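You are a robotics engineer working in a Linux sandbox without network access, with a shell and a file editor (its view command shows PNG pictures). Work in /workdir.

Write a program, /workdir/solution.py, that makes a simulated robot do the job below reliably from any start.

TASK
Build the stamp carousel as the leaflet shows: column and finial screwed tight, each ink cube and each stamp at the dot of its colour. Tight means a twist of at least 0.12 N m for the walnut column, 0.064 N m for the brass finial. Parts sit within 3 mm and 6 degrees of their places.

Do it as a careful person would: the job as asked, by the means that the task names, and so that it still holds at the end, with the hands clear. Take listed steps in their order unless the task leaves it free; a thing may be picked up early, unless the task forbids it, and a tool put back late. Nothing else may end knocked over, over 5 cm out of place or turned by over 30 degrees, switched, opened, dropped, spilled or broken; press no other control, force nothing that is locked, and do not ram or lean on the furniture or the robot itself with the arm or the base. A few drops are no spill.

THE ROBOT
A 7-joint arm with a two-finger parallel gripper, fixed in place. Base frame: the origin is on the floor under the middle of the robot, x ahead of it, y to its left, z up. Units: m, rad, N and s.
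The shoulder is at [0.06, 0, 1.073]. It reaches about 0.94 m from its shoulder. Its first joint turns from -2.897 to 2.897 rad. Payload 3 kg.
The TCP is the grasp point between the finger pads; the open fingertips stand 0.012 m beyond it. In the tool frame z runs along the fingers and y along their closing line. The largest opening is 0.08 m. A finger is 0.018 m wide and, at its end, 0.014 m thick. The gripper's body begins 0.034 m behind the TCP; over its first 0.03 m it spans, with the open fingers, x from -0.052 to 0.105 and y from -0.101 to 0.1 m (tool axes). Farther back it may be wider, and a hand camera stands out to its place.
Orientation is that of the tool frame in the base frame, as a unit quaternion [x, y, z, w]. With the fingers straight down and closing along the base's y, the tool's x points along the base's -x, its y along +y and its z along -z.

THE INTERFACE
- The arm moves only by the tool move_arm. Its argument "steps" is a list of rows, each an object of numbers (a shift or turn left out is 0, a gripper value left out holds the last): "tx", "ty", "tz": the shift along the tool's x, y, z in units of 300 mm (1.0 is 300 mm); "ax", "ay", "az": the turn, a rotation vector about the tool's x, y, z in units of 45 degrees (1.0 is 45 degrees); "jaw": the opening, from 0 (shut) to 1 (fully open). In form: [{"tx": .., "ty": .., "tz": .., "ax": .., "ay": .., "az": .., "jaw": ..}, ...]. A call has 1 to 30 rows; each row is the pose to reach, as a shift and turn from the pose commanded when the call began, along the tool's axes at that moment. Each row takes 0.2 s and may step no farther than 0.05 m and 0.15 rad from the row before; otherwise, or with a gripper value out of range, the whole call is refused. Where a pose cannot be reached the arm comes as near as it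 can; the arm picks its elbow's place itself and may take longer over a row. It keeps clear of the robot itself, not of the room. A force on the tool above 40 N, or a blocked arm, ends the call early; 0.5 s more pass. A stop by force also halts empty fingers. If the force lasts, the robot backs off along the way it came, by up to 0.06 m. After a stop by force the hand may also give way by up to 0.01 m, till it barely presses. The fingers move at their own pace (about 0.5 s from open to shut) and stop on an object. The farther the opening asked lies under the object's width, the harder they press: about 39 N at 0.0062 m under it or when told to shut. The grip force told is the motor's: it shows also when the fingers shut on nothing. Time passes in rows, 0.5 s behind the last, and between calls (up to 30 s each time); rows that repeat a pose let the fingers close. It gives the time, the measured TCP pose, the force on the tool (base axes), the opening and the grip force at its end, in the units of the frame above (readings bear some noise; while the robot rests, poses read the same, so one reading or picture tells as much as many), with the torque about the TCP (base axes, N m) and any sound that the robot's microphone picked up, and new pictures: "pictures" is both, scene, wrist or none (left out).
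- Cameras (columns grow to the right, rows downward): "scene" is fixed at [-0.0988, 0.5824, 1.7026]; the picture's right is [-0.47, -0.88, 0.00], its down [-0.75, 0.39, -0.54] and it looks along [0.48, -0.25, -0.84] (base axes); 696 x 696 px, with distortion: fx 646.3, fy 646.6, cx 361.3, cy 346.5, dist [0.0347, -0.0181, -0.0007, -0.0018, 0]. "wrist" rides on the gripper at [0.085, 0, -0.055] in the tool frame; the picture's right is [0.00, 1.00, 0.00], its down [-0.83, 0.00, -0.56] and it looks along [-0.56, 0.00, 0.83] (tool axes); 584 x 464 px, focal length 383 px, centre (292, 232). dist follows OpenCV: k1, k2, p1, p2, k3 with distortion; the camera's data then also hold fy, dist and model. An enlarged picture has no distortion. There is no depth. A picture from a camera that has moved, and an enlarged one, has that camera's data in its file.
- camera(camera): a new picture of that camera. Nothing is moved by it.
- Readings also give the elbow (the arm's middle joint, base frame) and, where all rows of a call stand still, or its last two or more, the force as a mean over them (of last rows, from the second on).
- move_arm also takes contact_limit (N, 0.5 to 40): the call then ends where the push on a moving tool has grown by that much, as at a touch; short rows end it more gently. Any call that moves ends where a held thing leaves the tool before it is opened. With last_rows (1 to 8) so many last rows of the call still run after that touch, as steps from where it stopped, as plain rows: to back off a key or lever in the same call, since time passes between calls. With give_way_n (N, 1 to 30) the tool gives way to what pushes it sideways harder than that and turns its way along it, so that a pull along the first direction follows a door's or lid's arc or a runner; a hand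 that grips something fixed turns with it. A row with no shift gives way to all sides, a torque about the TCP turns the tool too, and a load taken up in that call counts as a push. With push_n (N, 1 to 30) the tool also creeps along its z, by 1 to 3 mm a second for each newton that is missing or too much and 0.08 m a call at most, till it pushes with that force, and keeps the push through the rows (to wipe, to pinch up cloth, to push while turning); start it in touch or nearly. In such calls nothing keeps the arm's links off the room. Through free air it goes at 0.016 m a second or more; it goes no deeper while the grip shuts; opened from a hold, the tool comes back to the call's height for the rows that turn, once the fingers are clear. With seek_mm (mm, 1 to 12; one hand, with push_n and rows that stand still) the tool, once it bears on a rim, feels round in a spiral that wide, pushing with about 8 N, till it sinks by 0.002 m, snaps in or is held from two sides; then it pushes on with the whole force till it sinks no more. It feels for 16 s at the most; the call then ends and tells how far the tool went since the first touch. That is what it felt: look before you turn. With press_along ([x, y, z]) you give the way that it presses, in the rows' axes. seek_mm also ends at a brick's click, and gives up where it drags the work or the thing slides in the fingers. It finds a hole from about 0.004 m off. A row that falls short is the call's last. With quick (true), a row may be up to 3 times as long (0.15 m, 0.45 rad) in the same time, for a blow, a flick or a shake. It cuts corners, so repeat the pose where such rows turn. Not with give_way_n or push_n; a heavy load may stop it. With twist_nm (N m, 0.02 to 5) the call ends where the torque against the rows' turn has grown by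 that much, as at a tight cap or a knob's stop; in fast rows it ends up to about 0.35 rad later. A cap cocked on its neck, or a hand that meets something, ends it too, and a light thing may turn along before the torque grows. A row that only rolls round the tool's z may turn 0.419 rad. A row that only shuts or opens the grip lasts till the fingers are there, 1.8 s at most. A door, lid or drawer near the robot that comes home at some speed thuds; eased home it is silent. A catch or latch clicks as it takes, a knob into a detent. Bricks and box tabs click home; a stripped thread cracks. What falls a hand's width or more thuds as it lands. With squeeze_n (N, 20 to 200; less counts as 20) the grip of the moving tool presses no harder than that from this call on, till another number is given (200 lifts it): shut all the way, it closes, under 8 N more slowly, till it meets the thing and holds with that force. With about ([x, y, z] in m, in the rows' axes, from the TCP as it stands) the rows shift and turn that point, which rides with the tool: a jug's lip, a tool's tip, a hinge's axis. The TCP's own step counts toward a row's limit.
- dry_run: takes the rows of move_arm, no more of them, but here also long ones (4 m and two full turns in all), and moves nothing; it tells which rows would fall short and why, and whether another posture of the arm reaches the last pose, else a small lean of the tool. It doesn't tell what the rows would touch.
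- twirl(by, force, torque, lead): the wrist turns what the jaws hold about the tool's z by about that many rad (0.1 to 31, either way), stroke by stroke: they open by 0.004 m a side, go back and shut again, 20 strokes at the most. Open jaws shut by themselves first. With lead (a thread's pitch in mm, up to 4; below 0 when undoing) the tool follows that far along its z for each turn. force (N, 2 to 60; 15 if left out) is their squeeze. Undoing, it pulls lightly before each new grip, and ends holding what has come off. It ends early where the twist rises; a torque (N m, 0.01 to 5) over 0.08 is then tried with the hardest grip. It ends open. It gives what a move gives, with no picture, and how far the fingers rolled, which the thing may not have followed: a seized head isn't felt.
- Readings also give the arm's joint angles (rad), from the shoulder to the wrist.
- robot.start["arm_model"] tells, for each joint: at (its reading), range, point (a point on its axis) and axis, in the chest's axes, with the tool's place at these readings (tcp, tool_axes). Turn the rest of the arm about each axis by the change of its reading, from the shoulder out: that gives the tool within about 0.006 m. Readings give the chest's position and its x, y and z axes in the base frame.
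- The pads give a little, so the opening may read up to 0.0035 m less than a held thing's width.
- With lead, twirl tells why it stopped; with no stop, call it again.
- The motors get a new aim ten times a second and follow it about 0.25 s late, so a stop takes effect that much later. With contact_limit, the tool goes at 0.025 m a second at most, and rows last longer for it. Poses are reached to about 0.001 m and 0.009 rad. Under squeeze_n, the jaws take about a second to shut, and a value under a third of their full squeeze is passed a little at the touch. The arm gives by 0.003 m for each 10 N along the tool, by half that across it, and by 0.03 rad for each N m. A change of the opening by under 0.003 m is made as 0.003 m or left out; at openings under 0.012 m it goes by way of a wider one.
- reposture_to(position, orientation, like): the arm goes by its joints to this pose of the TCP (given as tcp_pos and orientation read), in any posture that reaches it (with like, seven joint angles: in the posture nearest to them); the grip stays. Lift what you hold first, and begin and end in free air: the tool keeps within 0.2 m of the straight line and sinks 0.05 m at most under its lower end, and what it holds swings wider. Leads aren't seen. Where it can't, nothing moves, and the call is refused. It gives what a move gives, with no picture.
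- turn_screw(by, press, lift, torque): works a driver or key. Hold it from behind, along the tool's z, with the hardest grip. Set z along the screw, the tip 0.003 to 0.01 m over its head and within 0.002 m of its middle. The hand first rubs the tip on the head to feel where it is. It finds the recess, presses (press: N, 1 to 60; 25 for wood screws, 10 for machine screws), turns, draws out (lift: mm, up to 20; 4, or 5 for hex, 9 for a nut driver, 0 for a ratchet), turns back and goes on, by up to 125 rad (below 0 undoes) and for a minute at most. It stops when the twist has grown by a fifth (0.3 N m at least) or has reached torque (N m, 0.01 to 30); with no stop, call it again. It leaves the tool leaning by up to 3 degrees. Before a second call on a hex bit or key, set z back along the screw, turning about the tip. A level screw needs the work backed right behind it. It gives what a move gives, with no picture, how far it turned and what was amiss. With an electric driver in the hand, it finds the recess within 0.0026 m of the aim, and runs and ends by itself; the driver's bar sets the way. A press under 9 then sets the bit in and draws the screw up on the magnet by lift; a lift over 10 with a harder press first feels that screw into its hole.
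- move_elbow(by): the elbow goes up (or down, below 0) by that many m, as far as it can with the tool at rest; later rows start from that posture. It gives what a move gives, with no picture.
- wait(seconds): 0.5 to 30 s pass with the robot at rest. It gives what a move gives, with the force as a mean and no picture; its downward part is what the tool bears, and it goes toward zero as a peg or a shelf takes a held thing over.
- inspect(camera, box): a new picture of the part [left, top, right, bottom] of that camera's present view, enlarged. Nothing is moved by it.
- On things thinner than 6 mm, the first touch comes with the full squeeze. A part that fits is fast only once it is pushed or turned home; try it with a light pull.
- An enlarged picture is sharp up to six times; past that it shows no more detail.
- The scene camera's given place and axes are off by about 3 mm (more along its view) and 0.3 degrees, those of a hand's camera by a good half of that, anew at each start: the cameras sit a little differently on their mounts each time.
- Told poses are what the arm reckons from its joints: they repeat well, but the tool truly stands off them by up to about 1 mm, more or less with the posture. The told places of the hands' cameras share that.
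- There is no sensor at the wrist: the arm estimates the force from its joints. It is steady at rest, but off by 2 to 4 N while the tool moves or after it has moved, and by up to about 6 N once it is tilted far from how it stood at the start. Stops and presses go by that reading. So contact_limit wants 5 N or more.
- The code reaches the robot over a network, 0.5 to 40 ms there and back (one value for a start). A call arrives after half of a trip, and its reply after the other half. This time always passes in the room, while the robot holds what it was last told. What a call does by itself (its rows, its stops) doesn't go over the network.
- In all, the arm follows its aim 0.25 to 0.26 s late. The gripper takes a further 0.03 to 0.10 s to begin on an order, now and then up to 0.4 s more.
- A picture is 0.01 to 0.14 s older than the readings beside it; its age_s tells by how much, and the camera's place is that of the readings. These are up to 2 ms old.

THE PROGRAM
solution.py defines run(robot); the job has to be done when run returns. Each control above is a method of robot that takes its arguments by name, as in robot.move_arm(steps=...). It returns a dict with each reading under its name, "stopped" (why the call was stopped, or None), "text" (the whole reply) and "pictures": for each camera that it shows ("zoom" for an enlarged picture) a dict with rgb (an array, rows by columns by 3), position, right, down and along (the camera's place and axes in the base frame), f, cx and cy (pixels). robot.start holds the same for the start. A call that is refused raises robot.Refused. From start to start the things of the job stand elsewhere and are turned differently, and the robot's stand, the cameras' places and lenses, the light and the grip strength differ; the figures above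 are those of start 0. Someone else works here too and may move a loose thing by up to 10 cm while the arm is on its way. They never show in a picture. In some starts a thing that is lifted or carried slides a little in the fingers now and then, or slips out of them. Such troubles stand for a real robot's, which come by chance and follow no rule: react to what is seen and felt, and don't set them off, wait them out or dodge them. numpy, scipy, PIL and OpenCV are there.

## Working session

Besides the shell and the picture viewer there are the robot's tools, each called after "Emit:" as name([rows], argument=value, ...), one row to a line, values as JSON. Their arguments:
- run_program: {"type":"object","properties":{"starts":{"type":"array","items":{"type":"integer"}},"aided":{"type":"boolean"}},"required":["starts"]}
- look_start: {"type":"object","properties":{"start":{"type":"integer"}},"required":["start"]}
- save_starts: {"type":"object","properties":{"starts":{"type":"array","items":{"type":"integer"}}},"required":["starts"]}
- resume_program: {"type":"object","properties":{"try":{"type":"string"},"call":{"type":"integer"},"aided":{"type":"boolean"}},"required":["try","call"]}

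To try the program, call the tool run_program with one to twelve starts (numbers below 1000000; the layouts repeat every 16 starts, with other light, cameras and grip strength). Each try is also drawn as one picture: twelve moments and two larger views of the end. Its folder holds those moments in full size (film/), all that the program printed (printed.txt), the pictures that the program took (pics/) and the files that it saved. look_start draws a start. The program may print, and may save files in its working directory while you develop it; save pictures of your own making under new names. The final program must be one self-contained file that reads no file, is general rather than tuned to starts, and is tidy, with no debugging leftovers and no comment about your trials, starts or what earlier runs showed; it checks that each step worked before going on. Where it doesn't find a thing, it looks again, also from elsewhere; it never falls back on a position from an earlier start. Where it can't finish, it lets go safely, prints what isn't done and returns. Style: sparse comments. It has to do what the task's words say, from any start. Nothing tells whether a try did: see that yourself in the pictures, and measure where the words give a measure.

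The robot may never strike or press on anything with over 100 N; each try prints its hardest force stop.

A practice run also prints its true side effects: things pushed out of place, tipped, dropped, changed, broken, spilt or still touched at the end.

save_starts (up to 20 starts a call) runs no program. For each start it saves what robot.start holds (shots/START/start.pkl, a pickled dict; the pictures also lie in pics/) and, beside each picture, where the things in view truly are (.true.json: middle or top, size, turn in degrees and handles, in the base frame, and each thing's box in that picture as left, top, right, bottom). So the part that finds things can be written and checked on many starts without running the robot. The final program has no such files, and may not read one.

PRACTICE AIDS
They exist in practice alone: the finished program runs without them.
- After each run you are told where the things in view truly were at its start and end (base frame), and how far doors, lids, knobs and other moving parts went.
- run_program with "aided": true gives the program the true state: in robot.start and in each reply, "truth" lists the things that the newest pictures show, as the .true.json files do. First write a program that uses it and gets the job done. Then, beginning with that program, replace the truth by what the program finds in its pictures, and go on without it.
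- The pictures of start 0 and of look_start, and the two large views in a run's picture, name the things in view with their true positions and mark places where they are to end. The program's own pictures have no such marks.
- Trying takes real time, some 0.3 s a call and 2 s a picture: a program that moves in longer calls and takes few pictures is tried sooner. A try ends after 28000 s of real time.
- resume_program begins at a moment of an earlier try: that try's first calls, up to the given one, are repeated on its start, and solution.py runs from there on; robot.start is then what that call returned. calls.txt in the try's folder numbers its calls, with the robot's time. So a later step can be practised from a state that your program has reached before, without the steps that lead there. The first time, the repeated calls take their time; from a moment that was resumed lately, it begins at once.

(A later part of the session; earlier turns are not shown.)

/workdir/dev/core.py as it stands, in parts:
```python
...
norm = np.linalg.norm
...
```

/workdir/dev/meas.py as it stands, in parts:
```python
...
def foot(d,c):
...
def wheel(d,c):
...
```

Emit:
run_program(starts=[60000,61009,62018,63027,64036,65045,66054,67063])

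```text
start 60000: the program ran to its end; ended at 1386 s after 786 calls; force stops 0; side effects: none; picture: runs/037_start60000/film.png
truly, at the start (base frame, m): carousel foot middle [0.454, 0.251, 0.764], turned -87.0 degrees; red ink cube middle [0.389, 0.44, 0.759], turned -37.0 degrees; green ink cube middle [0.214, 0.396, 0.758], turned -93.0 degrees; blue ink cube middle [0.438, 0.49, 0.759], turned -37.0 degrees; black ink cube middle [0.3, 0.351, 0.759], turned -75.0 degrees; notched wheel middle [0.225, 0.582, 0.759], turned 100.0 degrees; pink flower stamp middle [0.776, 0.215, 0.781], turned 172.0 degrees; orange flower stamp middle [0.576, 0.09, 0.781], turned 68.0 degrees; yellow flower stamp middle [0.71, 0.105, 0.781], turned -45.0 degrees; green flower stamp middle [0.649, 0.03, 0.781], turned 90.0 degrees; blue flower stamp middle [0.713, 0.244, 0.781], turned 27.0 degrees; purple flower stamp middle [0.677, 0.166, 0.781], turned 57.0 degrees; walnut column middle [0.619, 0.288, 0.811], turned -45.0 degrees; brass finial middle [0.584, 0.2, 0.759], turned -97.0 degrees
truly, at the end (base frame, m): carousel foot middle [0.454, 0.251, 0.764], turned -87.0 degrees; red ink cube middle [0.408, 0.292, 0.771], turned 3.0 degrees; green ink cube middle [0.412, 0.205, 0.771], turned -86.0 degrees; blue ink cube middle [0.501, 0.209, 0.771], turned 3.0 degrees; black ink cube middle [0.495, 0.297, 0.771], turned -176.0 degrees; notched wheel middle [0.454, 0.251, 0.872], turned -82.0 degrees; pink flower stamp middle [0.396, 0.242, 0.853], turned 124.0 degrees; orange flower stamp middle [0.43, 0.195, 0.853], turned 83.0 degrees; yellow flower stamp middle [0.491, 0.205, 0.853], turned 25.0 degrees; green flower stamp middle [0.513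, 0.259, 0.853], turned -127.0 degrees; blue flower stamp middle [0.477, 0.306, 0.853], turned -167.0 degrees; purple flower stamp middle [0.416, 0.298, 0.853], turned -56.0 degrees; walnut column middle [0.454, 0.251, 0.829], turned -4.0 degrees; brass finial middle [0.454, 0.251, 0.893], turned -117.0 degrees; teal craft board middle [0.474, 0.334, 0.751], turned -45.0 degrees
The carousel is built.

start 61009: the program ran to its end; ended at 1460 s after 858 calls; force stops 0; side effects: none; picture: runs/037_start61009/film.png
truly, at the start (base frame, m): carousel foot middle [0.482, 0.342, 0.764], turned -44.0 degrees; red ink cube middle [0.388, 0.44, 0.759], turned -36.0 degrees; green ink cube middle [0.294, 0.311, 0.757], turned -170.0 degrees; blue ink cube middle [0.437, 0.49, 0.759], turned -36.0 degrees; black ink cube middle [0.336, 0.386, 0.759], turned -50.0 degrees; notched wheel middle [0.27, 0.592, 0.759], turned -25.0 degrees; pink flower stamp middle [0.769, 0.195, 0.781], turned -53.0 degrees; orange flower stamp middle [0.507, 0.017, 0.747], turned -100.0 degrees; yellow flower stamp middle [0.729, 0.103, 0.781], turned -165.0 degrees; green flower stamp middle [0.664, 0.018, 0.781], turned -2.0 degrees; blue flower stamp middle [0.684, 0.242, 0.781], turned -44.0 degrees; purple flower stamp middle [0.649, 0.175, 0.781], turned -23.0 degrees; walnut column middle [0.62, 0.291, 0.811], turned -44.0 degrees; brass finial middle [0.399, 0.202, 0.75], turned -88.0 degrees; teal craft board middle [0.475, 0.335, 0.751], turned -44.0 degrees
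truly, at the end (base frame, m): carousel foot middle [0.482, 0.342, 0.764], turned -45.0 degrees; red ink cube middle [0.419, 0.341, 0.771], turned -45.0 degrees; green ink cube middle [0.482, 0.279, 0.771], turned -134.0 degrees; blue ink cube middle [0.543, 0.342, 0.771], turned -136.0 degrees; black ink cube middle [0.481, 0.404, 0.771], turned -135.0 degrees; notched wheel middle [0.482, 0.342, 0.872], turned -46.0 degrees; pink flower stamp middle [0.439, 0.301, 0.853], turned -69.0 degrees; orange flower stamp middle [0.497, 0.285, 0.853], turned 48.0 degrees; yellow flower stamp middle [0.54, 0.326, 0.853], turned -46.0 degrees; green flower stamp middle [0.524, 0.384, 0.853], turned 176.0 degrees; blue flower stamp middle [0.467, 0.4, 0.853], turned -141.0 degrees; purple flower stamp middle [0.424, 0.36, 0.853], turned -99.0 degrees; walnut column middle [0.482, 0.342, 0.829], turned 2.0 degrees; brass finial middle [0.482, 0.342, 0.893], turned -13.0 degrees; teal craft board middle [0.475, 0.335, 0.751], turned -44.0 degrees
The carousel is built.

start 62018: the program ran to its end; ended at 1266 s after 709 calls; force stops 0; side effects: none; picture: runs/037_start62018/film.png
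truly, at the start (base frame, m): carousel foot middle [0.276, 0.546, 0.764], turned 0.0 degrees; red ink cube middle [0.141, 0.551, 0.759], turned 8.0 degrees; green ink cube middle [0.133, 0.407, 0.759], turned -38.0 degrees; blue ink cube middle [0.141, 0.621, 0.759], turned 8.0 degrees; black ink cube middle [0.141, 0.476, 0.759], turned -6.0 degrees; notched wheel middle [-0.087, 0.59, 0.759], turned -90.0 degrees; pink flower stamp middle [0.586, 0.611, 0.781], turned 0.0 degrees; orange flower stamp middle [0.508, 0.436, 0.781], turned -21.0 degrees; yellow flower stamp middle [0.591, 0.531, 0.781], turned 0.0 degrees; green flower stamp middle [0.636, 0.455, 0.781], turned 155.0 degrees; blue flower stamp middle [0.491, 0.636, 0.781], turned -89.0 degrees; purple flower stamp middle [0.521, 0.562, 0.781], turned 136.0 degrees; walnut column middle [0.411, 0.606, 0.811], turned 0.0 degrees; brass finial middle [0.412, 0.424, 0.759], turned 97.0 degrees; teal craft board middle [0.276, 0.536, 0.751], turned 0.0 degrees
truly, at the end (base frame, m): carousel foot middle [0.276, 0.546, 0.764], turned 0.0 degrees; red ink cube middle [0.233, 0.502, 0.771], turned 0.0 degrees; green ink cube middle [0.32, 0.502, 0.771], turned -90.0 degrees; blue ink cube middle [0.32, 0.59, 0.771], turned -90.0 degrees; black ink cube middle [0.232, 0.589, 0.771], turned 0.0 degrees; notched wheel middle [0.276, 0.546, 0.872], turned -12.0 degrees; pink flower stamp middle [0.263, 0.488, 0.853], turned -13.0 degrees; orange flower stamp middle [0.32, 0.505, 0.853], turned 26.0 degrees; yellow flower stamp middle [0.332, 0.564, 0.853], turned 108.0 degrees; green flower stamp middle [0.288, 0.604, 0.853], turned -24.0 degrees; blue flower stamp middle [0.232, 0.585, 0.853], turned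 145.0 degrees; purple flower stamp middle [0.219, 0.528, 0.853], turned 63.0 degrees; walnut column middle [0.276, 0.546, 0.829], turned 47.0 degrees; brass finial middle [0.276, 0.546, 0.893], turned 118.0 degrees; teal craft board middle [0.276, 0.536, 0.751], turned 0.0 degrees
The carousel is built.

start 63027: the program ran to its end; ended at 1457 s after 833 calls; force stops 0; side effects: none; picture: runs/037_start63027/film.png
truly, at the start (base frame, m): carousel foot middle [0.134, 0.617, 0.764], turned 0.0 degrees; red ink cube middle [-0.001, 0.622, 0.759], turned 8.0 degrees; green ink cube middle [-0.067, 0.46, 0.756], turned -155.0 degrees; blue ink cube middle [-0.001, 0.692, 0.759], turned 8.0 degrees; black ink cube middle [-0.002, 0.515, 0.759], turned 82.0 degrees; notched wheel middle [-0.208, 0.632, 0.759], turned 68.0 degrees; pink flower stamp middle [0.433, 0.675, 0.781], turned 79.0 degrees; orange flower stamp middle [0.349, 0.474, 0.781], turned 111.0 degrees; yellow flower stamp middle [0.449, 0.602, 0.781], turned 0.0 degrees; green flower stamp middle [0.576, 0.486, 0.754], turned 89.0 degrees; blue flower stamp middle [0.335, 0.706, 0.781], turned -121.0 degrees; purple flower stamp middle [0.354, 0.607, 0.781], turned 0.0 degrees; walnut column middle [0.269, 0.677, 0.811], turned 0.0 degrees; brass finial middle [0.234, 0.511, 0.759], turned -90.0 degrees; teal craft board middle [0.134, 0.607, 0.751], turned 0.0 degrees
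truly, at the end (base frame, m): carousel foot middle [0.134, 0.616, 0.764], turned 0.0 degrees; red ink cube middle [0.09, 0.573, 0.771], turned 0.0 degrees; green ink cube middle [0.177, 0.572, 0.771], turned 180.0 degrees; blue ink cube middle [0.178, 0.66, 0.771], turned -91.0 degrees; black ink cube middle [0.09, 0.66, 0.771], turned 0.0 degrees; notched wheel middle [0.133, 0.616, 0.872], turned -10.0 degrees; pink flower stamp middle [0.124, 0.557, 0.853], turned 54.0 degrees; orange flower stamp middle [0.179, 0.577, 0.853], turned 177.0 degrees; yellow flower stamp middle [0.19, 0.635, 0.853], turned 96.0 degrees; green flower stamp middle [0.144, 0.674, 0.853], turned 23.0 degrees; blue flower stamp middle [0.087, 0.654, 0.853], turned 135.0 degrees; purple flower stamp middle [0.078, 0.596, 0.853], turned -81.0 degrees; walnut column middle [0.134, 0.616, 0.829], turned 48.0 degrees; brass finial middle [0.134, 0.616, 0.893], turned -42.0 degrees; teal craft board middle [0.134, 0.607, 0.751], turned 0.0 degrees
Mishap: the orange stamp slipped out of the fingers
The carousel is built.

start 64036: the program ran to its end; ended at 1348 s after 763 calls; force stops 0; side effects: none; picture: runs/037_start64036/film.png
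truly, at the start (base frame, m): carousel foot middle [0.24, 0.511, 0.764], turned 0.0 degrees; red ink cube middle [0.105, 0.516, 0.759], turned 8.0 degrees; green ink cube middle [0.047, 0.396, 0.759], turned 95.0 degrees; blue ink cube middle [0.105, 0.586, 0.759], turned 8.0 degrees; black ink cube middle [0.115, 0.383, 0.759], turned -140.0 degrees; notched wheel middle [-0.11, 0.586, 0.759], turned -135.0 degrees; pink flower stamp middle [0.55, 0.576, 0.781], turned 0.0 degrees; orange flower stamp middle [0.461, 0.414, 0.781], turned -44.0 degrees; yellow flower stamp middle [0.573, 0.457, 0.781], turned -33.0 degrees; green flower stamp middle [0.542, 0.311, 0.753], turned 152.0 degrees; blue flower stamp middle [0.437, 0.605, 0.781], turned 42.0 degrees; purple flower stamp middle [0.443, 0.497, 0.781], turned 125.0 degrees; walnut column middle [0.375, 0.571, 0.811], turned 0.0 degrees; brass finial middle [0.39, 0.385, 0.759], turned -82.0 degrees; teal craft board middle [0.24, 0.501, 0.751], turned 0.0 degrees
truly, at the end (base frame, m): carousel foot middle [0.24, 0.51, 0.764], turned 0.0 degrees; red ink cube middle [0.196, 0.466, 0.771], turned 1.0 degrees; green ink cube middle [0.284, 0.467, 0.771], turned 90.0 degrees; blue ink cube middle [0.284, 0.554, 0.771], turned -91.0 degrees; black ink cube middle [0.196, 0.554, 0.771], turned -179.0 degrees; notched wheel middle [0.241, 0.511, 0.872], turned -36.0 degrees; pink flower stamp middle [0.204, 0.462, 0.853], turned -38.0 degrees; orange flower stamp middle [0.264, 0.456, 0.853], turned -23.0 degrees; yellow flower stamp middle [0.301, 0.504, 0.853], turned 51.0 degrees; green flower stamp middle [0.277, 0.559, 0.853], turned 71.0 degrees; blue flower stamp middle [0.217, 0.565, 0.853],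 turned -171.0 degrees; purple flower stamp middle [0.18, 0.517, 0.853], turned 28.0 degrees; walnut column middle [0.24, 0.51, 0.829], turned 50.0 degrees; brass finial middle [0.24, 0.51, 0.893], turned -1.0 degrees; teal craft board middle [0.24, 0.501, 0.751], turned 0.0 degrees
The carousel is built.

start 65045: the program ran to its end; ended at 1511 s after 906 calls; force stops 0; side effects: none; picture: runs/037_start65045/film.png
truly, at the start (base frame, m): carousel foot middle [0.311, 0.581, 0.764], turned 0.0 degrees; red ink cube middle [0.176, 0.586, 0.759], turned 8.0 degrees; green ink cube middle [0.132, 0.429, 0.757], turned -173.0 degrees; blue ink cube middle [0.164, 0.702, 0.759], turned 179.0 degrees; black ink cube middle [0.148, 0.527, 0.759], turned 149.0 degrees; notched wheel middle [-0.046, 0.548, 0.759], turned -35.0 degrees; pink flower stamp middle [0.621, 0.646, 0.781], turned 0.0 degrees; orange flower stamp middle [0.538, 0.456, 0.781], turned -172.0 degrees; yellow flower stamp middle [0.652, 0.585, 0.781], turned 64.0 degrees; green flower stamp middle [0.619, 0.461, 0.781], turned -73.0 degrees; blue flower stamp middle [0.554, 0.687, 0.781], turned -8.0 degrees; purple flower stamp middle [0.556, 0.561, 0.781], turned -56.0 degrees; walnut column middle [0.446, 0.641, 0.811], turned 0.0 degrees; brass finial middle [0.477, 0.535, 0.759], turned -87.0 degrees; teal craft board middle [0.311, 0.571, 0.751], turned 0.0 degrees
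truly, at the end (base frame, m): carousel foot middle [0.311, 0.581, 0.764], turned 0.0 degrees; red ink cube middle [0.268, 0.538, 0.771], turned 0.0 degrees; green ink cube middle [0.355, 0.537, 0.771], turned 180.0 degrees; blue ink cube middle [0.356, 0.625, 0.771], turned 89.0 degrees; black ink cube middle [0.268, 0.624, 0.771], turned 180.0 degrees; notched wheel middle [0.311, 0.581, 0.872], turned -8.0 degrees; pink flower stamp middle [0.302, 0.523, 0.853], turned -10.0 degrees; orange flower stamp middle [0.358, 0.544, 0.853], turned -113.0 degrees; yellow flower stamp middle [0.368, 0.604, 0.853], turned -170.0 degrees; green flower stamp middle [0.321, 0.64, 0.853], turned 77.0 degrees; blue flower stamp middle [0.265, 0.618, 0.853], turned -115.0 degrees; purple flower stamp middle [0.256, 0.56, 0.853], turned -126.0 degrees; walnut column middle [0.311, 0.581, 0.829], turned 45.0 degrees; brass finial middle [0.311, 0.581, 0.893], turned -87.0 degrees; teal craft board middle [0.311, 0.571, 0.751], turned 0.0 degrees
Mishap: the wheel slipped out of the fingers
Mishap: the yellow stamp slipped out of the fingers
The carousel is built.

start 66054: the program ran to its end; ended at 1423 s after 827 calls; force stops 0; side effects: none; picture: runs/037_start66054/film.png
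truly, at the start (base frame, m): carousel foot middle [0.276, 0.617, 0.764], turned 0.0 degrees; red ink cube middle [0.141, 0.622, 0.759], turned 8.0 degrees; green ink cube middle [0.017, 0.519, 0.759], turned -109.0 degrees; blue ink cube middle [0.137, 0.725, 0.759], turned -130.0 degrees; black ink cube middle [0.161, 0.482, 0.759], turned 27.0 degrees; notched wheel middle [-0.023, 0.653, 0.759], turned 52.0 degrees; pink flower stamp middle [0.576, 0.721, 0.781], turned 135.0 degrees; orange flower stamp middle [0.487, 0.482, 0.781], turned 147.0 degrees; yellow flower stamp middle [0.591, 0.602, 0.781], turned 0.0 degrees; green flower stamp middle [0.571, 0.493, 0.781], turned 65.0 degrees; blue flower stamp middle [0.507, 0.733, 0.781], turned -61.0 degrees; purple flower stamp middle [0.484, 0.556, 0.781], turned 23.0 degrees; walnut column middle [0.411, 0.677, 0.811], turned 0.0 degrees; brass finial middle [0.411, 0.557, 0.759], turned 0.0 degrees; teal craft board middle [0.276, 0.607, 0.751], turned 0.0 degrees
truly, at the end (base frame, m): carousel foot middle [0.276, 0.616, 0.764], turned 0.0 degrees; red ink cube middle [0.233, 0.573, 0.771], turned 0.0 degrees; green ink cube middle [0.32, 0.572, 0.771], turned 179.0 degrees; blue ink cube middle [0.32, 0.66, 0.771], turned 90.0 degrees; black ink cube middle [0.232, 0.66, 0.771], turned 0.0 degrees; notched wheel middle [0.276, 0.617, 0.872], turned -12.0 degrees; pink flower stamp middle [0.265, 0.558, 0.853], turned 57.0 degrees; orange flower stamp middle [0.322, 0.577, 0.853], turned -159.0 degrees; yellow flower stamp middle [0.334, 0.636, 0.853], turned 114.0 degrees; green flower stamp middle [0.288, 0.675, 0.853], turned -127.0 degrees; blue flower stamp middle [0.232, 0.657, 0.853],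 turned -166.0 degrees; purple flower stamp middle [0.219, 0.599, 0.853], turned -46.0 degrees; walnut column middle [0.276, 0.616, 0.829], turned 50.0 degrees; brass finial middle [0.276, 0.616, 0.893], turned 8.0 degrees; teal craft board middle [0.276, 0.607, 0.751], turned 0.0 degrees
The carousel is built.

start 67063: the program ran to its end; ended at 1422 s after 821 calls; force stops 0; side effects: none; picture: runs/037_start67063/film.png
truly, at the start (base frame, m): carousel foot middle [0.134, 0.617, 0.764], turned 0.0 degrees; red ink cube middle [-0.033, 0.537, 0.759], turned -51.0 degrees; green ink cube middle [-0.115, 0.456, 0.756], turned -129.0 degrees; blue ink cube middle [-0.001, 0.692, 0.759], turned 8.0 degrees; black ink cube middle [-0.004, 0.472, 0.759], turned -86.0 degrees; notched wheel middle [-0.18, 0.587, 0.759], turned -144.0 degrees; pink flower stamp middle [0.442, 0.704, 0.781], turned -30.0 degrees; orange flower stamp middle [0.366, 0.508, 0.781], turned 38.0 degrees; yellow flower stamp middle [0.47, 0.584, 0.781], turned 172.0 degrees; green flower stamp middle [0.467, 0.503, 0.781], turned 36.0 degrees; blue flower stamp middle [0.371, 0.71, 0.781], turned -6.0 degrees; purple flower stamp middle [0.373, 0.588, 0.781], turned 26.0 degrees; walnut column middle [0.269, 0.677, 0.811], turned 0.0 degrees; brass finial middle [0.231, 0.484, 0.759], turned -173.0 degrees; teal craft board middle [0.134, 0.607, 0.751], turned 0.0 degrees
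truly, at the end (base frame, m): carousel foot middle [0.134, 0.617, 0.764], turned 0.0 degrees; red ink cube middle [0.09, 0.573, 0.771], turned -90.0 degrees; green ink cube middle [0.178, 0.573, 0.771], turned 90.0 degrees; blue ink cube middle [0.178, 0.661, 0.771], turned -90.0 degrees; black ink cube middle [0.09, 0.661, 0.771], turned 180.0 degrees; notched wheel middle [0.134, 0.617, 0.872], turned -42.0 degrees; pink flower stamp middle [0.094, 0.572, 0.853], turned -85.0 degrees; orange flower stamp middle [0.152, 0.561, 0.853], turned 50.0 degrees; yellow flower stamp middle [0.193, 0.605, 0.853], turned -118.0 degrees; green flower stamp middle [0.175, 0.662, 0.853], turned 174.0 degrees; blue flower stamp middle [0.116, 0.675, 0.853], turned 157.0 degrees; purple flower stamp middle [0.076, 0.63, 0.853], turned -93.0 degrees; walnut column middle [0.134, 0.617, 0.829], turned 46.0 degrees; brass finial middle [0.134, 0.617, 0.893], turned -125.0 degrees; teal craft board middle [0.134, 0.607, 0.751], turned 0.0 degrees
The carousel is built.
```

```bash
mkdir -p /tmp/m && cd /tmp/m && cat > chk.py <<'E'
import numpy as np
# foot(x,y,yaw) | cubes red,green,blue,black (x,y,yaw) | wheel(x,y,yaw) | pink orange yellow green blue purple | column, finial
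def check(D):
    for s,t in D.items():
        f,c,w,st,ax=[np.array(x.split(),float) for x in t.split('|')]
        c=c.reshape(4,3); st=st.reshape(6,2); ax=np.vstack([ax.reshape(2,2),w[:2]])
        z=((c[:,0]-f[0])+1j*(c[:,1]-f[1]))*np.exp(-1j*np.radians(f[2]))
        ce=abs(z-np.array([-44-44j,44-44j,44+44j,-44+44j])); cy=abs((c[:,2]-f[2]+45)%90-45)
        ang=np.radians(w[2]+90-60*np.array([3,2,1,0,5,4]))
        e=((st[:,0]-w[0])+1j*(st[:,1]-w[1]))*np.exp(-1j*ang)-60
        print(s,'cubes %.1f mm %.0f deg'%(np.nanmax(ce),np.nanmax(cy)),'| axis parts %.1f mm'%np.linalg.norm(ax-f[:2],axis=1).max(),'| stamps %.1f mm'%abs(e).max())
E
cat > a.py <<'E'
from chk import check
check({
60000:"454 251 -87|408 292 3 412 205 -86 501 209 3 495 297 -176|454 251 -82|396 242 430 195 491 205 513 259 477 306 416 298|454 251 454 251",
61009:"482 342 -45|419 341 -45 482 279 -134 543 342 -136 481 404 -135|482 342 -46|439 301 497 285 540 326 524 384 467 400 424 360|482 342 482 342",
62018:"276 546 0|233 502 0 320 502 -90 320 590 -90 232 589 0|276 546 -12|263 488 320 505 332 564 288 604 232 585 219 528|276 546 276 546",
63027:"134 616 0|90 573 0 177 572 180 178 660 -91 90 660 0|133 616 -10|124 557 179 577 190 635 144 674 87 654 78 596|134 616 134 616",
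64036:"240 510 0|196 466 1 284 467 90 284 554 -91 196 554 -179|241 511 -36|204 462 264 456 301 504 277 559 217 565 180 517|240 510 240 510",
65045:"311 581 0|268 538 0 355 537 180 356 625 89 268 624 180|311 581 -8|302 523 358 544 368 604 321 640 265 618 256 560|311 581 311 581",
66054:"276 616 0|233 573 0 320 572 179 320 660 90 232 660 0|276 617 -12|265 558 322 577 334 636 288 675 232 657 219 599|276 616 276 616",
67063:"134 617 0|90 573 -90 178 573 90 178 661 -90 90 661 180|134 617 -42|94 572 152 561 193 605 175 662 116 675 76 630|134 617 134 617"})
E
python3 a.py
```

```text
60000 cubes 0.8 mm 1 deg | axis parts 0.0 mm | stamps 1.6 mm
61009 cubes 1.3 mm 1 deg | axis parts 0.0 mm | stamps 1.5 mm
62018 cubes 1.0 mm 0 deg | axis parts 0.0 mm | stamps 1.3 mm
63027 cubes 1.0 mm 1 deg | axis parts 1.0 mm | stamps 1.6 mm
64036 cubes 1.0 mm 1 deg | axis parts 1.4 mm | stamps 1.8 mm
65045 cubes 1.4 mm 1 deg | axis parts 0.0 mm | stamps 1.7 mm
66054 cubes 1.4 mm 1 deg | axis parts 1.0 mm | stamps 1.5 mm
67063 cubes 0.0 mm 0 deg | axis parts 0.0 mm | stamps 1.2 mm
```

Emit:
run_program(starts=[68072,69081,70090,71099,72108,73117,74126,75135])

```text
start 68072: the program ran to its end; ended at 1463 s after 846 calls; force stops 0; side effects: none; picture: runs/038_start68072/film.png
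truly, at the start (base frame, m): carousel foot middle [0.24, 0.581, 0.764], turned 0.0 degrees; red ink cube middle [0.105, 0.586, 0.759], turned 8.0 degrees; green ink cube middle [0.039, 0.42, 0.755], turned 59.0 degrees; blue ink cube middle [0.105, 0.656, 0.759], turned 8.0 degrees; black ink cube middle [0.105, 0.511, 0.759], turned -6.0 degrees; notched wheel middle [-0.112, 0.606, 0.759], turned 60.0 degrees; pink flower stamp middle [0.55, 0.646, 0.781], turned 0.0 degrees; orange flower stamp middle [0.455, 0.491, 0.781], turned 0.0 degrees; yellow flower stamp middle [0.518, 0.59, 0.781], turned -107.0 degrees; green flower stamp middle [0.527, 0.45, 0.781], turned -33.0 degrees; blue flower stamp middle [0.487, 0.678, 0.781], turned -30.0 degrees; purple flower stamp middle [0.448, 0.595, 0.781], turned -143.0 degrees; walnut column middle [0.375, 0.641, 0.811], turned 0.0 degrees; brass finial middle [0.397, 0.537, 0.759], turned -62.0 degrees
truly, at the end (base frame, m): carousel foot middle [0.241, 0.581, 0.764], turned 0.0 degrees; red ink cube middle [0.197, 0.538, 0.771], turned 0.0 degrees; green ink cube middle [0.285, 0.537, 0.771], turned 90.0 degrees; blue ink cube middle [0.285, 0.625, 0.771], turned -90.0 degrees; black ink cube middle [0.196, 0.625, 0.771], turned 0.0 degrees; notched wheel middle [0.241, 0.581, 0.872], turned -2.0 degrees; pink flower stamp middle [0.239, 0.521, 0.853], turned -19.0 degrees; orange flower stamp middle [0.291, 0.55, 0.853], turned 62.0 degrees; yellow flower stamp middle [0.293, 0.609, 0.853], turned 23.0 degrees; green flower stamp middle [0.245, 0.642, 0.853], turned 124.0 degrees; blue flower stamp middle [0.191, 0.613, 0.853], turned -148.0 degrees; purple flower stamp middle [0.188, 0.553, 0.853],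 turned 138.0 degrees; walnut column middle [0.241, 0.581, 0.829], turned 52.0 degrees; brass finial middle [0.241, 0.581, 0.893], turned -83.0 degrees; teal craft board middle [0.24, 0.571, 0.751], turned 0.0 degrees
Mishap: the pink stamp slipped out of the fingers
The carousel is built.

start 69081: the program ran to its end; ended at 1264 s after 724 calls; force stops 0; side effects: none; picture: runs/038_start69081/film.png
truly, at the start (base frame, m): carousel foot middle [0.17, 0.511, 0.764], turned 0.0 degrees; red ink cube middle [0.035, 0.516, 0.759], turned 8.0 degrees; green ink cube middle [-0.011, 0.389, 0.759], turned 113.0 degrees; blue ink cube middle [0.022, 0.63, 0.759], turned 54.0 degrees; black ink cube middle [0.011, 0.458, 0.759], turned 166.0 degrees; notched wheel middle [-0.162, 0.473, 0.759], turned 56.0 degrees; pink flower stamp middle [0.48, 0.576, 0.781], turned 0.0 degrees; orange flower stamp middle [0.368, 0.384, 0.781], turned 38.0 degrees; yellow flower stamp middle [0.503, 0.484, 0.781], turned -174.0 degrees; green flower stamp middle [0.437, 0.375, 0.781], turned 126.0 degrees; blue flower stamp middle [0.385, 0.581, 0.781], turned 0.0 degrees; purple flower stamp middle [0.39, 0.501, 0.781], turned 0.0 degrees; walnut column middle [0.305, 0.571, 0.811], turned 0.0 degrees; brass finial middle [0.305, 0.451, 0.759], turned 0.0 degrees; teal craft board middle [0.17, 0.501, 0.751], turned 0.0 degrees
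truly, at the end (base frame, m): carousel foot middle [0.17, 0.51, 0.764], turned 0.0 degrees; red ink cube middle [0.126, 0.467, 0.771], turned -1.0 degrees; green ink cube middle [0.214, 0.466, 0.771], turned 89.0 degrees; blue ink cube middle [0.214, 0.555, 0.771], turned -90.0 degrees; black ink cube middle [0.126, 0.554, 0.771], turned 179.0 degrees; notched wheel middle [0.17, 0.51, 0.872], turned -11.0 degrees; pink flower stamp middle [0.158, 0.452, 0.853], turned -14.0 degrees; orange flower stamp middle [0.216, 0.472, 0.853], turned 92.0 degrees; yellow flower stamp middle [0.227, 0.531, 0.853], turned -64.0 degrees; green flower stamp middle [0.181, 0.569, 0.853], turned -65.0 degrees; blue flower stamp middle [0.125, 0.55, 0.853], turned -126.0 degrees; purple flower stamp middle [0.114, 0.491, 0.853], turned -85.0 degrees; walnut column middle [0.17, 0.51, 0.829], turned 56.0 degrees; brass finial middle [0.17, 0.51, 0.893], turned 0.0 degrees; teal craft board middle [0.17, 0.501, 0.751], turned 0.0 degrees
The carousel is built.

start 70090: the program ran to its end; ended at 1359 s after 781 calls; force stops 0; side effects: none; picture: runs/038_start70090/film.png
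truly, at the start (base frame, m): carousel foot middle [0.276, 0.546, 0.764], turned 0.0 degrees; red ink cube middle [0.141, 0.551, 0.759], turned 8.0 degrees; green ink cube middle [0.155, 0.383, 0.755], turned 120.0 degrees; blue ink cube middle [0.141, 0.621, 0.759], turned 8.0 degrees; black ink cube middle [0.127, 0.462, 0.759], turned 30.0 degrees; notched wheel middle [-0.073, 0.542, 0.759], turned -56.0 degrees; pink flower stamp middle [0.553, 0.67, 0.781], turned -167.0 degrees; orange flower stamp middle [0.52, 0.403, 0.781], turned -80.0 degrees; yellow flower stamp middle [0.569, 0.552, 0.781], turned 45.0 degrees; green flower stamp middle [0.639, 0.443, 0.781], turned 154.0 degrees; blue flower stamp middle [0.482, 0.648, 0.781], turned 98.0 degrees; purple flower stamp middle [0.496, 0.536, 0.781], turned 0.0 degrees; walnut column middle [0.411, 0.606, 0.811], turned 0.0 degrees; brass finial middle [0.404, 0.448, 0.759], turned -168.0 degrees
truly, at the end (base frame, m): carousel foot middle [0.276, 0.546, 0.764], turned 0.0 degrees; red ink cube middle [0.231, 0.502, 0.771], turned 0.0 degrees; green ink cube middle [0.319, 0.501, 0.771], turned 90.0 degrees; blue ink cube middle [0.319, 0.589, 0.771], turned -91.0 degrees; black ink cube middle [0.232, 0.59, 0.771], turned 0.0 degrees; notched wheel middle [0.276, 0.546, 0.872], turned -12.0 degrees; pink flower stamp middle [0.263, 0.487, 0.853], turned -179.0 degrees; orange flower stamp middle [0.321, 0.506, 0.853], turned -24.0 degrees; yellow flower stamp middle [0.334, 0.564, 0.853], turned 151.0 degrees; green flower stamp middle [0.287, 0.604, 0.853], turned -22.0 degrees; blue flower stamp middle [0.231, 0.586, 0.853], turned -29.0 degrees; purple flower stamp middle [0.219, 0.527,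 0.853], turned -71.0 degrees; walnut column middle [0.276, 0.546, 0.829], turned 48.0 degrees; brass finial middle [0.276, 0.546, 0.893], turned -119.0 degrees; teal craft board middle [0.276, 0.536, 0.751], turned 0.0 degrees
The carousel is built.

start 71099: the program ran to its end; ended at 1537 s after 889 calls; force stops 0; side effects: none; picture: runs/038_start71099/film.png
truly, at the start (base frame, m): carousel foot middle [0.311, 0.581, 0.764], turned 0.0 degrees; red ink cube middle [0.16, 0.53, 0.759], turned -180.0 degrees; green ink cube middle [0.077, 0.496, 0.759], turned 150.0 degrees; blue ink cube middle [0.176, 0.656, 0.759], turned 8.0 degrees; black ink cube middle [0.192, 0.472, 0.759], turned -55.0 degrees; notched wheel middle [-0.021, 0.614, 0.759], turned 174.0 degrees; pink flower stamp middle [0.624, 0.656, 0.781], turned 54.0 degrees; orange flower stamp middle [0.526, 0.491, 0.781], turned 0.0 degrees; yellow flower stamp middle [0.595, 0.559, 0.781], turned 107.0 degrees; green flower stamp middle [0.576, 0.462, 0.781], turned 44.0 degrees; blue flower stamp middle [0.537, 0.664, 0.781], turned 87.0 degrees; purple flower stamp middle [0.509, 0.563, 0.781], turned -176.0 degrees; walnut column middle [0.446, 0.641, 0.811], turned 0.0 degrees; brass finial middle [0.414, 0.488, 0.759], turned -87.0 degrees
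truly, at the end (base frame, m): carousel foot middle [0.311, 0.581, 0.764], turned 0.0 degrees; red ink cube middle [0.267, 0.537, 0.771], turned 90.0 degrees; green ink cube middle [0.356, 0.537, 0.771], turned 90.0 degrees; blue ink cube middle [0.355, 0.626, 0.771], turned -90.0 degrees; black ink cube middle [0.268, 0.625, 0.771], turned -90.0 degrees; notched wheel middle [0.311, 0.582, 0.872], turned 1.0 degrees; pink flower stamp middle [0.311, 0.521, 0.853], turned 104.0 degrees; orange flower stamp middle [0.363, 0.551, 0.853], turned 59.0 degrees; yellow flower stamp middle [0.362, 0.612, 0.853], turned -138.0 degrees; green flower stamp middle [0.311, 0.642, 0.853], turned -155.0 degrees; blue flower stamp middle [0.259, 0.611, 0.853], turned -39.0 degrees; purple flower stamp middle [0.259, 0.552, 0.853], turned 131.0 degrees; walnut column middle [0.311, 0.581, 0.829], turned 45.0 degrees; brass finial middle [0.311, 0.581, 0.893], turned -83.0 degrees; teal craft board middle [0.311, 0.571, 0.751], turned 0.0 degrees
Mishap: the red cube slipped out of the fingers
The carousel is built.

start 72108: the program ran to its end; ended at 1332 s after 753 calls; force stops 0; side effects: none; picture: runs/038_start72108/film.png
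truly, at the start (base frame, m): carousel foot middle [0.24, 0.581, 0.764], turned 0.0 degrees; red ink cube middle [0.105, 0.586, 0.759], turned 8.0 degrees; green ink cube middle [0.112, 0.427, 0.757], turned -35.0 degrees; blue ink cube middle [0.105, 0.656, 0.759], turned 8.0 degrees; black ink cube middle [0.088, 0.518, 0.759], turned -73.0 degrees; notched wheel middle [-0.109, 0.601, 0.759], turned -37.0 degrees; pink flower stamp middle [0.523, 0.69, 0.781], turned -105.0 degrees; orange flower stamp middle [0.455, 0.491, 0.781], turned 0.0 degrees; yellow flower stamp middle [0.527, 0.59, 0.781], turned -143.0 degrees; green flower stamp middle [0.543, 0.52, 0.781], turned -75.0 degrees; blue flower stamp middle [0.455, 0.651, 0.781], turned 0.0 degrees; purple flower stamp middle [0.46, 0.571, 0.781], turned 0.0 degrees; walnut column middle [0.375, 0.641, 0.811], turned 0.0 degrees; brass finial middle [0.381, 0.504, 0.759], turned -72.0 degrees; teal craft board middle [0.24, 0.571, 0.751], turned 0.0 degrees
truly, at the end (base frame, m): carousel foot middle [0.241, 0.581, 0.764], turned 0.0 degrees; red ink cube middle [0.197, 0.537, 0.771], turned 0.0 degrees; green ink cube middle [0.284, 0.538, 0.771], turned 0.0 degrees; blue ink cube middle [0.285, 0.626, 0.771], turned -90.0 degrees; black ink cube middle [0.196, 0.625, 0.771], turned -90.0 degrees; notched wheel middle [0.241, 0.582, 0.872], turned -7.0 degrees; pink flower stamp middle [0.235, 0.522, 0.853], turned -125.0 degrees; orange flower stamp middle [0.29, 0.547, 0.853], turned 56.0 degrees; yellow flower stamp middle [0.295, 0.607, 0.853], turned -28.0 degrees; green flower stamp middle [0.249, 0.641, 0.853], turned 99.0 degrees; blue flower stamp middle [0.193, 0.618, 0.853], turned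 -122.0 degrees; purple flower stamp middle [0.186, 0.558, 0.853], turned -79.0 degrees; walnut column middle [0.241, 0.581, 0.829], turned 52.0 degrees; brass finial middle [0.241, 0.581, 0.893], turned 73.0 degrees; teal craft board middle [0.24, 0.571, 0.751], turned 0.0 degrees
The carousel is built.

start 73117: the program ran to its end; ended at 1496 s after 876 calls; force stops 0; side effects: none; picture: runs/038_start73117/film.png
truly, at the start (base frame, m): carousel foot middle [0.17, 0.581, 0.764], turned 0.0 degrees; red ink cube middle [0.035, 0.586, 0.759], turned 8.0 degrees; green ink cube middle [-0.08, 0.47, 0.759], turned -72.0 degrees; blue ink cube middle [0.035, 0.656, 0.759], turned 8.0 degrees; black ink cube middle [0.049, 0.47, 0.759], turned -22.0 degrees; notched wheel middle [-0.154, 0.581, 0.759], turned -133.0 degrees; pink flower stamp middle [0.48, 0.646, 0.781], turned 0.0 degrees; orange flower stamp middle [0.415, 0.449, 0.781], turned 26.0 degrees; yellow flower stamp middle [0.525, 0.508, 0.781], turned -44.0 degrees; green flower stamp middle [0.614, 0.454, 0.754], turned 99.0 degrees; blue flower stamp middle [0.385, 0.651, 0.781], turned 0.0 degrees; purple flower stamp middle [0.409, 0.595, 0.781], turned -161.0 degrees; walnut column middle [0.305, 0.641, 0.811], turned 0.0 degrees; brass finial middle [0.272, 0.449, 0.759], turned 14.0 degrees
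truly, at the end (base frame, m): carousel foot middle [0.17, 0.581, 0.764], turned 0.0 degrees; red ink cube middle [0.126, 0.537, 0.771], turned 0.0 degrees; green ink cube middle [0.214, 0.537, 0.771], turned -90.0 degrees; blue ink cube middle [0.214, 0.625, 0.771], turned -90.0 degrees; black ink cube middle [0.126, 0.625, 0.771], turned -90.0 degrees; notched wheel middle [0.17, 0.581, 0.872], turned -16.0 degrees; pink flower stamp middle [0.152, 0.525, 0.853], turned -29.0 degrees; orange flower stamp middle [0.211, 0.539, 0.853], turned 70.0 degrees; yellow flower stamp middle [0.227, 0.596, 0.853], turned 60.0 degrees; green flower stamp middle [0.185, 0.639, 0.853], turned -46.0 degrees; blue flower stamp middle [0.128, 0.623, 0.853], turned -111.0 degrees; purple flower stamp middle [0.113, 0.568, 0.853], turned 106.0 degrees; walnut column middle [0.17, 0.581, 0.829], turned 41.0 degrees; brass finial middle [0.17, 0.581, 0.893], turned 72.0 degrees; teal craft board middle [0.17, 0.571, 0.751], turned 0.0 degrees
Mishap: the brass finial slipped out of the fingers
Mishap: the pink stamp slipped out of the fingers
Mishap: the green stamp slipped out of the fingers
The carousel is built.

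start 74126: the program ran to its end; ended at 1671 s after 1036 calls; force stops 0; side effects: none; picture: runs/038_start74126/film.png
truly, at the start (base frame, m): carousel foot middle [0.134, 0.475, 0.764], turned 0.0 degrees; red ink cube middle [-0.001, 0.48, 0.759], turned 8.0 degrees; green ink cube middle [-0.056, 0.334, 0.759], turned 137.0 degrees; blue ink cube middle [-0.001, 0.55, 0.759], turned 8.0 degrees; black ink cube middle [0.023, 0.335, 0.759], turned 47.0 degrees; notched wheel middle [-0.178, 0.508, 0.759], turned -105.0 degrees; pink flower stamp middle [0.438, 0.586, 0.781], turned -158.0 degrees; orange flower stamp middle [0.349, 0.385, 0.781], turned 0.0 degrees; yellow flower stamp middle [0.449, 0.46, 0.781], turned 0.0 degrees; green flower stamp middle [0.423, 0.378, 0.781], turned 144.0 degrees; blue flower stamp middle [0.349, 0.545, 0.781], turned 0.0 degrees; purple flower stamp middle [0.354, 0.465, 0.781], turned 0.0 degrees; walnut column middle [0.269, 0.535, 0.811], turned 0.0 degrees; brass finial middle [0.251, 0.291, 0.75], turned -124.0 degrees; teal craft board middle [0.134, 0.465, 0.751], turned 0.0 degrees
truly, at the end (base frame, m): carousel foot middle [0.134, 0.475, 0.764], turned 0.0 degrees; red ink cube middle [0.09, 0.431, 0.771], turned -1.0 degrees; green ink cube middle [-0.07, 0.403, 0.765], turned 120.0 degrees; blue ink cube middle [0.178, 0.519, 0.771], turned -90.0 degrees; black ink cube middle [0.09, 0.519, 0.771], turned 0.0 degrees; notched wheel middle [0.134, 0.475, 0.872], turned -7.0 degrees; pink flower stamp middle [0.125, 0.415, 0.853], turned -177.0 degrees; orange flower stamp middle [0.18, 0.438, 0.853], turned 68.0 degrees; yellow flower stamp middle [0.188, 0.499, 0.853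], turned 113.0 degrees; green flower stamp middle [0.141, 0.535, 0.853], turned -42.0 degrees; blue flower stamp middle [0.086, 0.511, 0.853], turned -116.0 degrees; purple flower stamp middle [0.079, 0.452, 0.853], turned -35.0 degrees; walnut column middle [0.134, 0.475, 0.829], turned 60.0 degrees; brass finial middle [0.134, 0.475, 0.893], turned -114.0 degrees; teal craft board middle [0.134, 0.465, 0.751], turned 0.0 degrees
Mishap: the green cube slipped out of the fingers
Mishap: it found no way there; nothing moved
Mishap: the arm finds no way to its goal
Mishap: the arm finds no way to its goal
Mishap: the arm finds no way to its goal
Mishap: the arm finds no way to its goal
Mishap: the purple stamp slipped out of the fingers
Mishap: the blue stamp slipped out of the fingers
Mishap: it found no way there; nothing moved
Not in place: green cube

start 75135: the program ran to its end; ended at 1261 s after 710 calls; force stops 0; side effects: none; picture: runs/038_start75135/film.png
truly, at the start (base frame, m): carousel foot middle [0.546, -0.064, 0.764], turned -90.0 degrees; red ink cube middle [0.482, 0.102, 0.759], turned 142.0 degrees; green ink cube middle [0.441, 0.146, 0.759], turned -96.0 degrees; blue ink cube middle [0.621, 0.071, 0.759], turned -82.0 degrees; black ink cube middle [0.408, 0.08, 0.759], turned 102.0 degrees; notched wheel middle [0.568, 0.257, 0.759], turned 91.0 degrees; pink flower stamp middle [0.62, -0.402, 0.781], turned -26.0 degrees; orange flower stamp middle [0.456, -0.279, 0.781], turned -90.0 degrees; yellow flower stamp middle [0.505, -0.346, 0.781], turned 143.0 degrees; green flower stamp middle [0.451, -0.369, 0.781], turned -90.0 degrees; blue flower stamp middle [0.661, -0.296, 0.781], turned -166.0 degrees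; purple flower stamp middle [0.536, -0.284, 0.781], turned -90.0 degrees; walnut column middle [0.606, -0.199, 0.811], turned -90.0 degrees; brass finial middle [0.503, -0.234, 0.759], turned 5.0 degrees; teal craft board middle [0.536, -0.064, 0.751], turned -90.0 degrees
truly, at the end (base frame, m): carousel foot middle [0.546, -0.063, 0.764], turned -90.0 degrees; red ink cube middle [0.502, -0.019, 0.771], turned 90.0 degrees; green ink cube middle [0.501, -0.107, 0.771], turned 180.0 degrees; blue ink cube middle [0.59, -0.107, 0.771], turned -180.0 degrees; black ink cube middle [0.589, -0.019, 0.771], turned 91.0 degrees; notched wheel middle [0.546, -0.063, 0.872], turned -82.0 degrees; pink flower stamp middle [0.486, -0.072, 0.853], turned -32.0 degrees; orange flower stamp middle [0.523, -0.118, 0.853], turned -39.0 degrees; yellow flower stamp middle [0.581, -0.111, 0.853], turned -91.0 degrees; green flower stamp middle [0.606, -0.054, 0.853], turned 78.0 degrees; blue flower stamp middle [0.568, -0.008, 0.853], turned 87.0 degrees; purple flower stamp middle [0.508, -0.016, 0.853], turned -155.0 degrees; walnut column middle [0.546, -0.063, 0.829], turned -44.0 degrees; brass finial middle [0.546, -0.063, 0.893], turned 9.0 degrees; teal craft board middle [0.536, -0.064, 0.751], turned -90.0 degrees
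The carousel is built.
```

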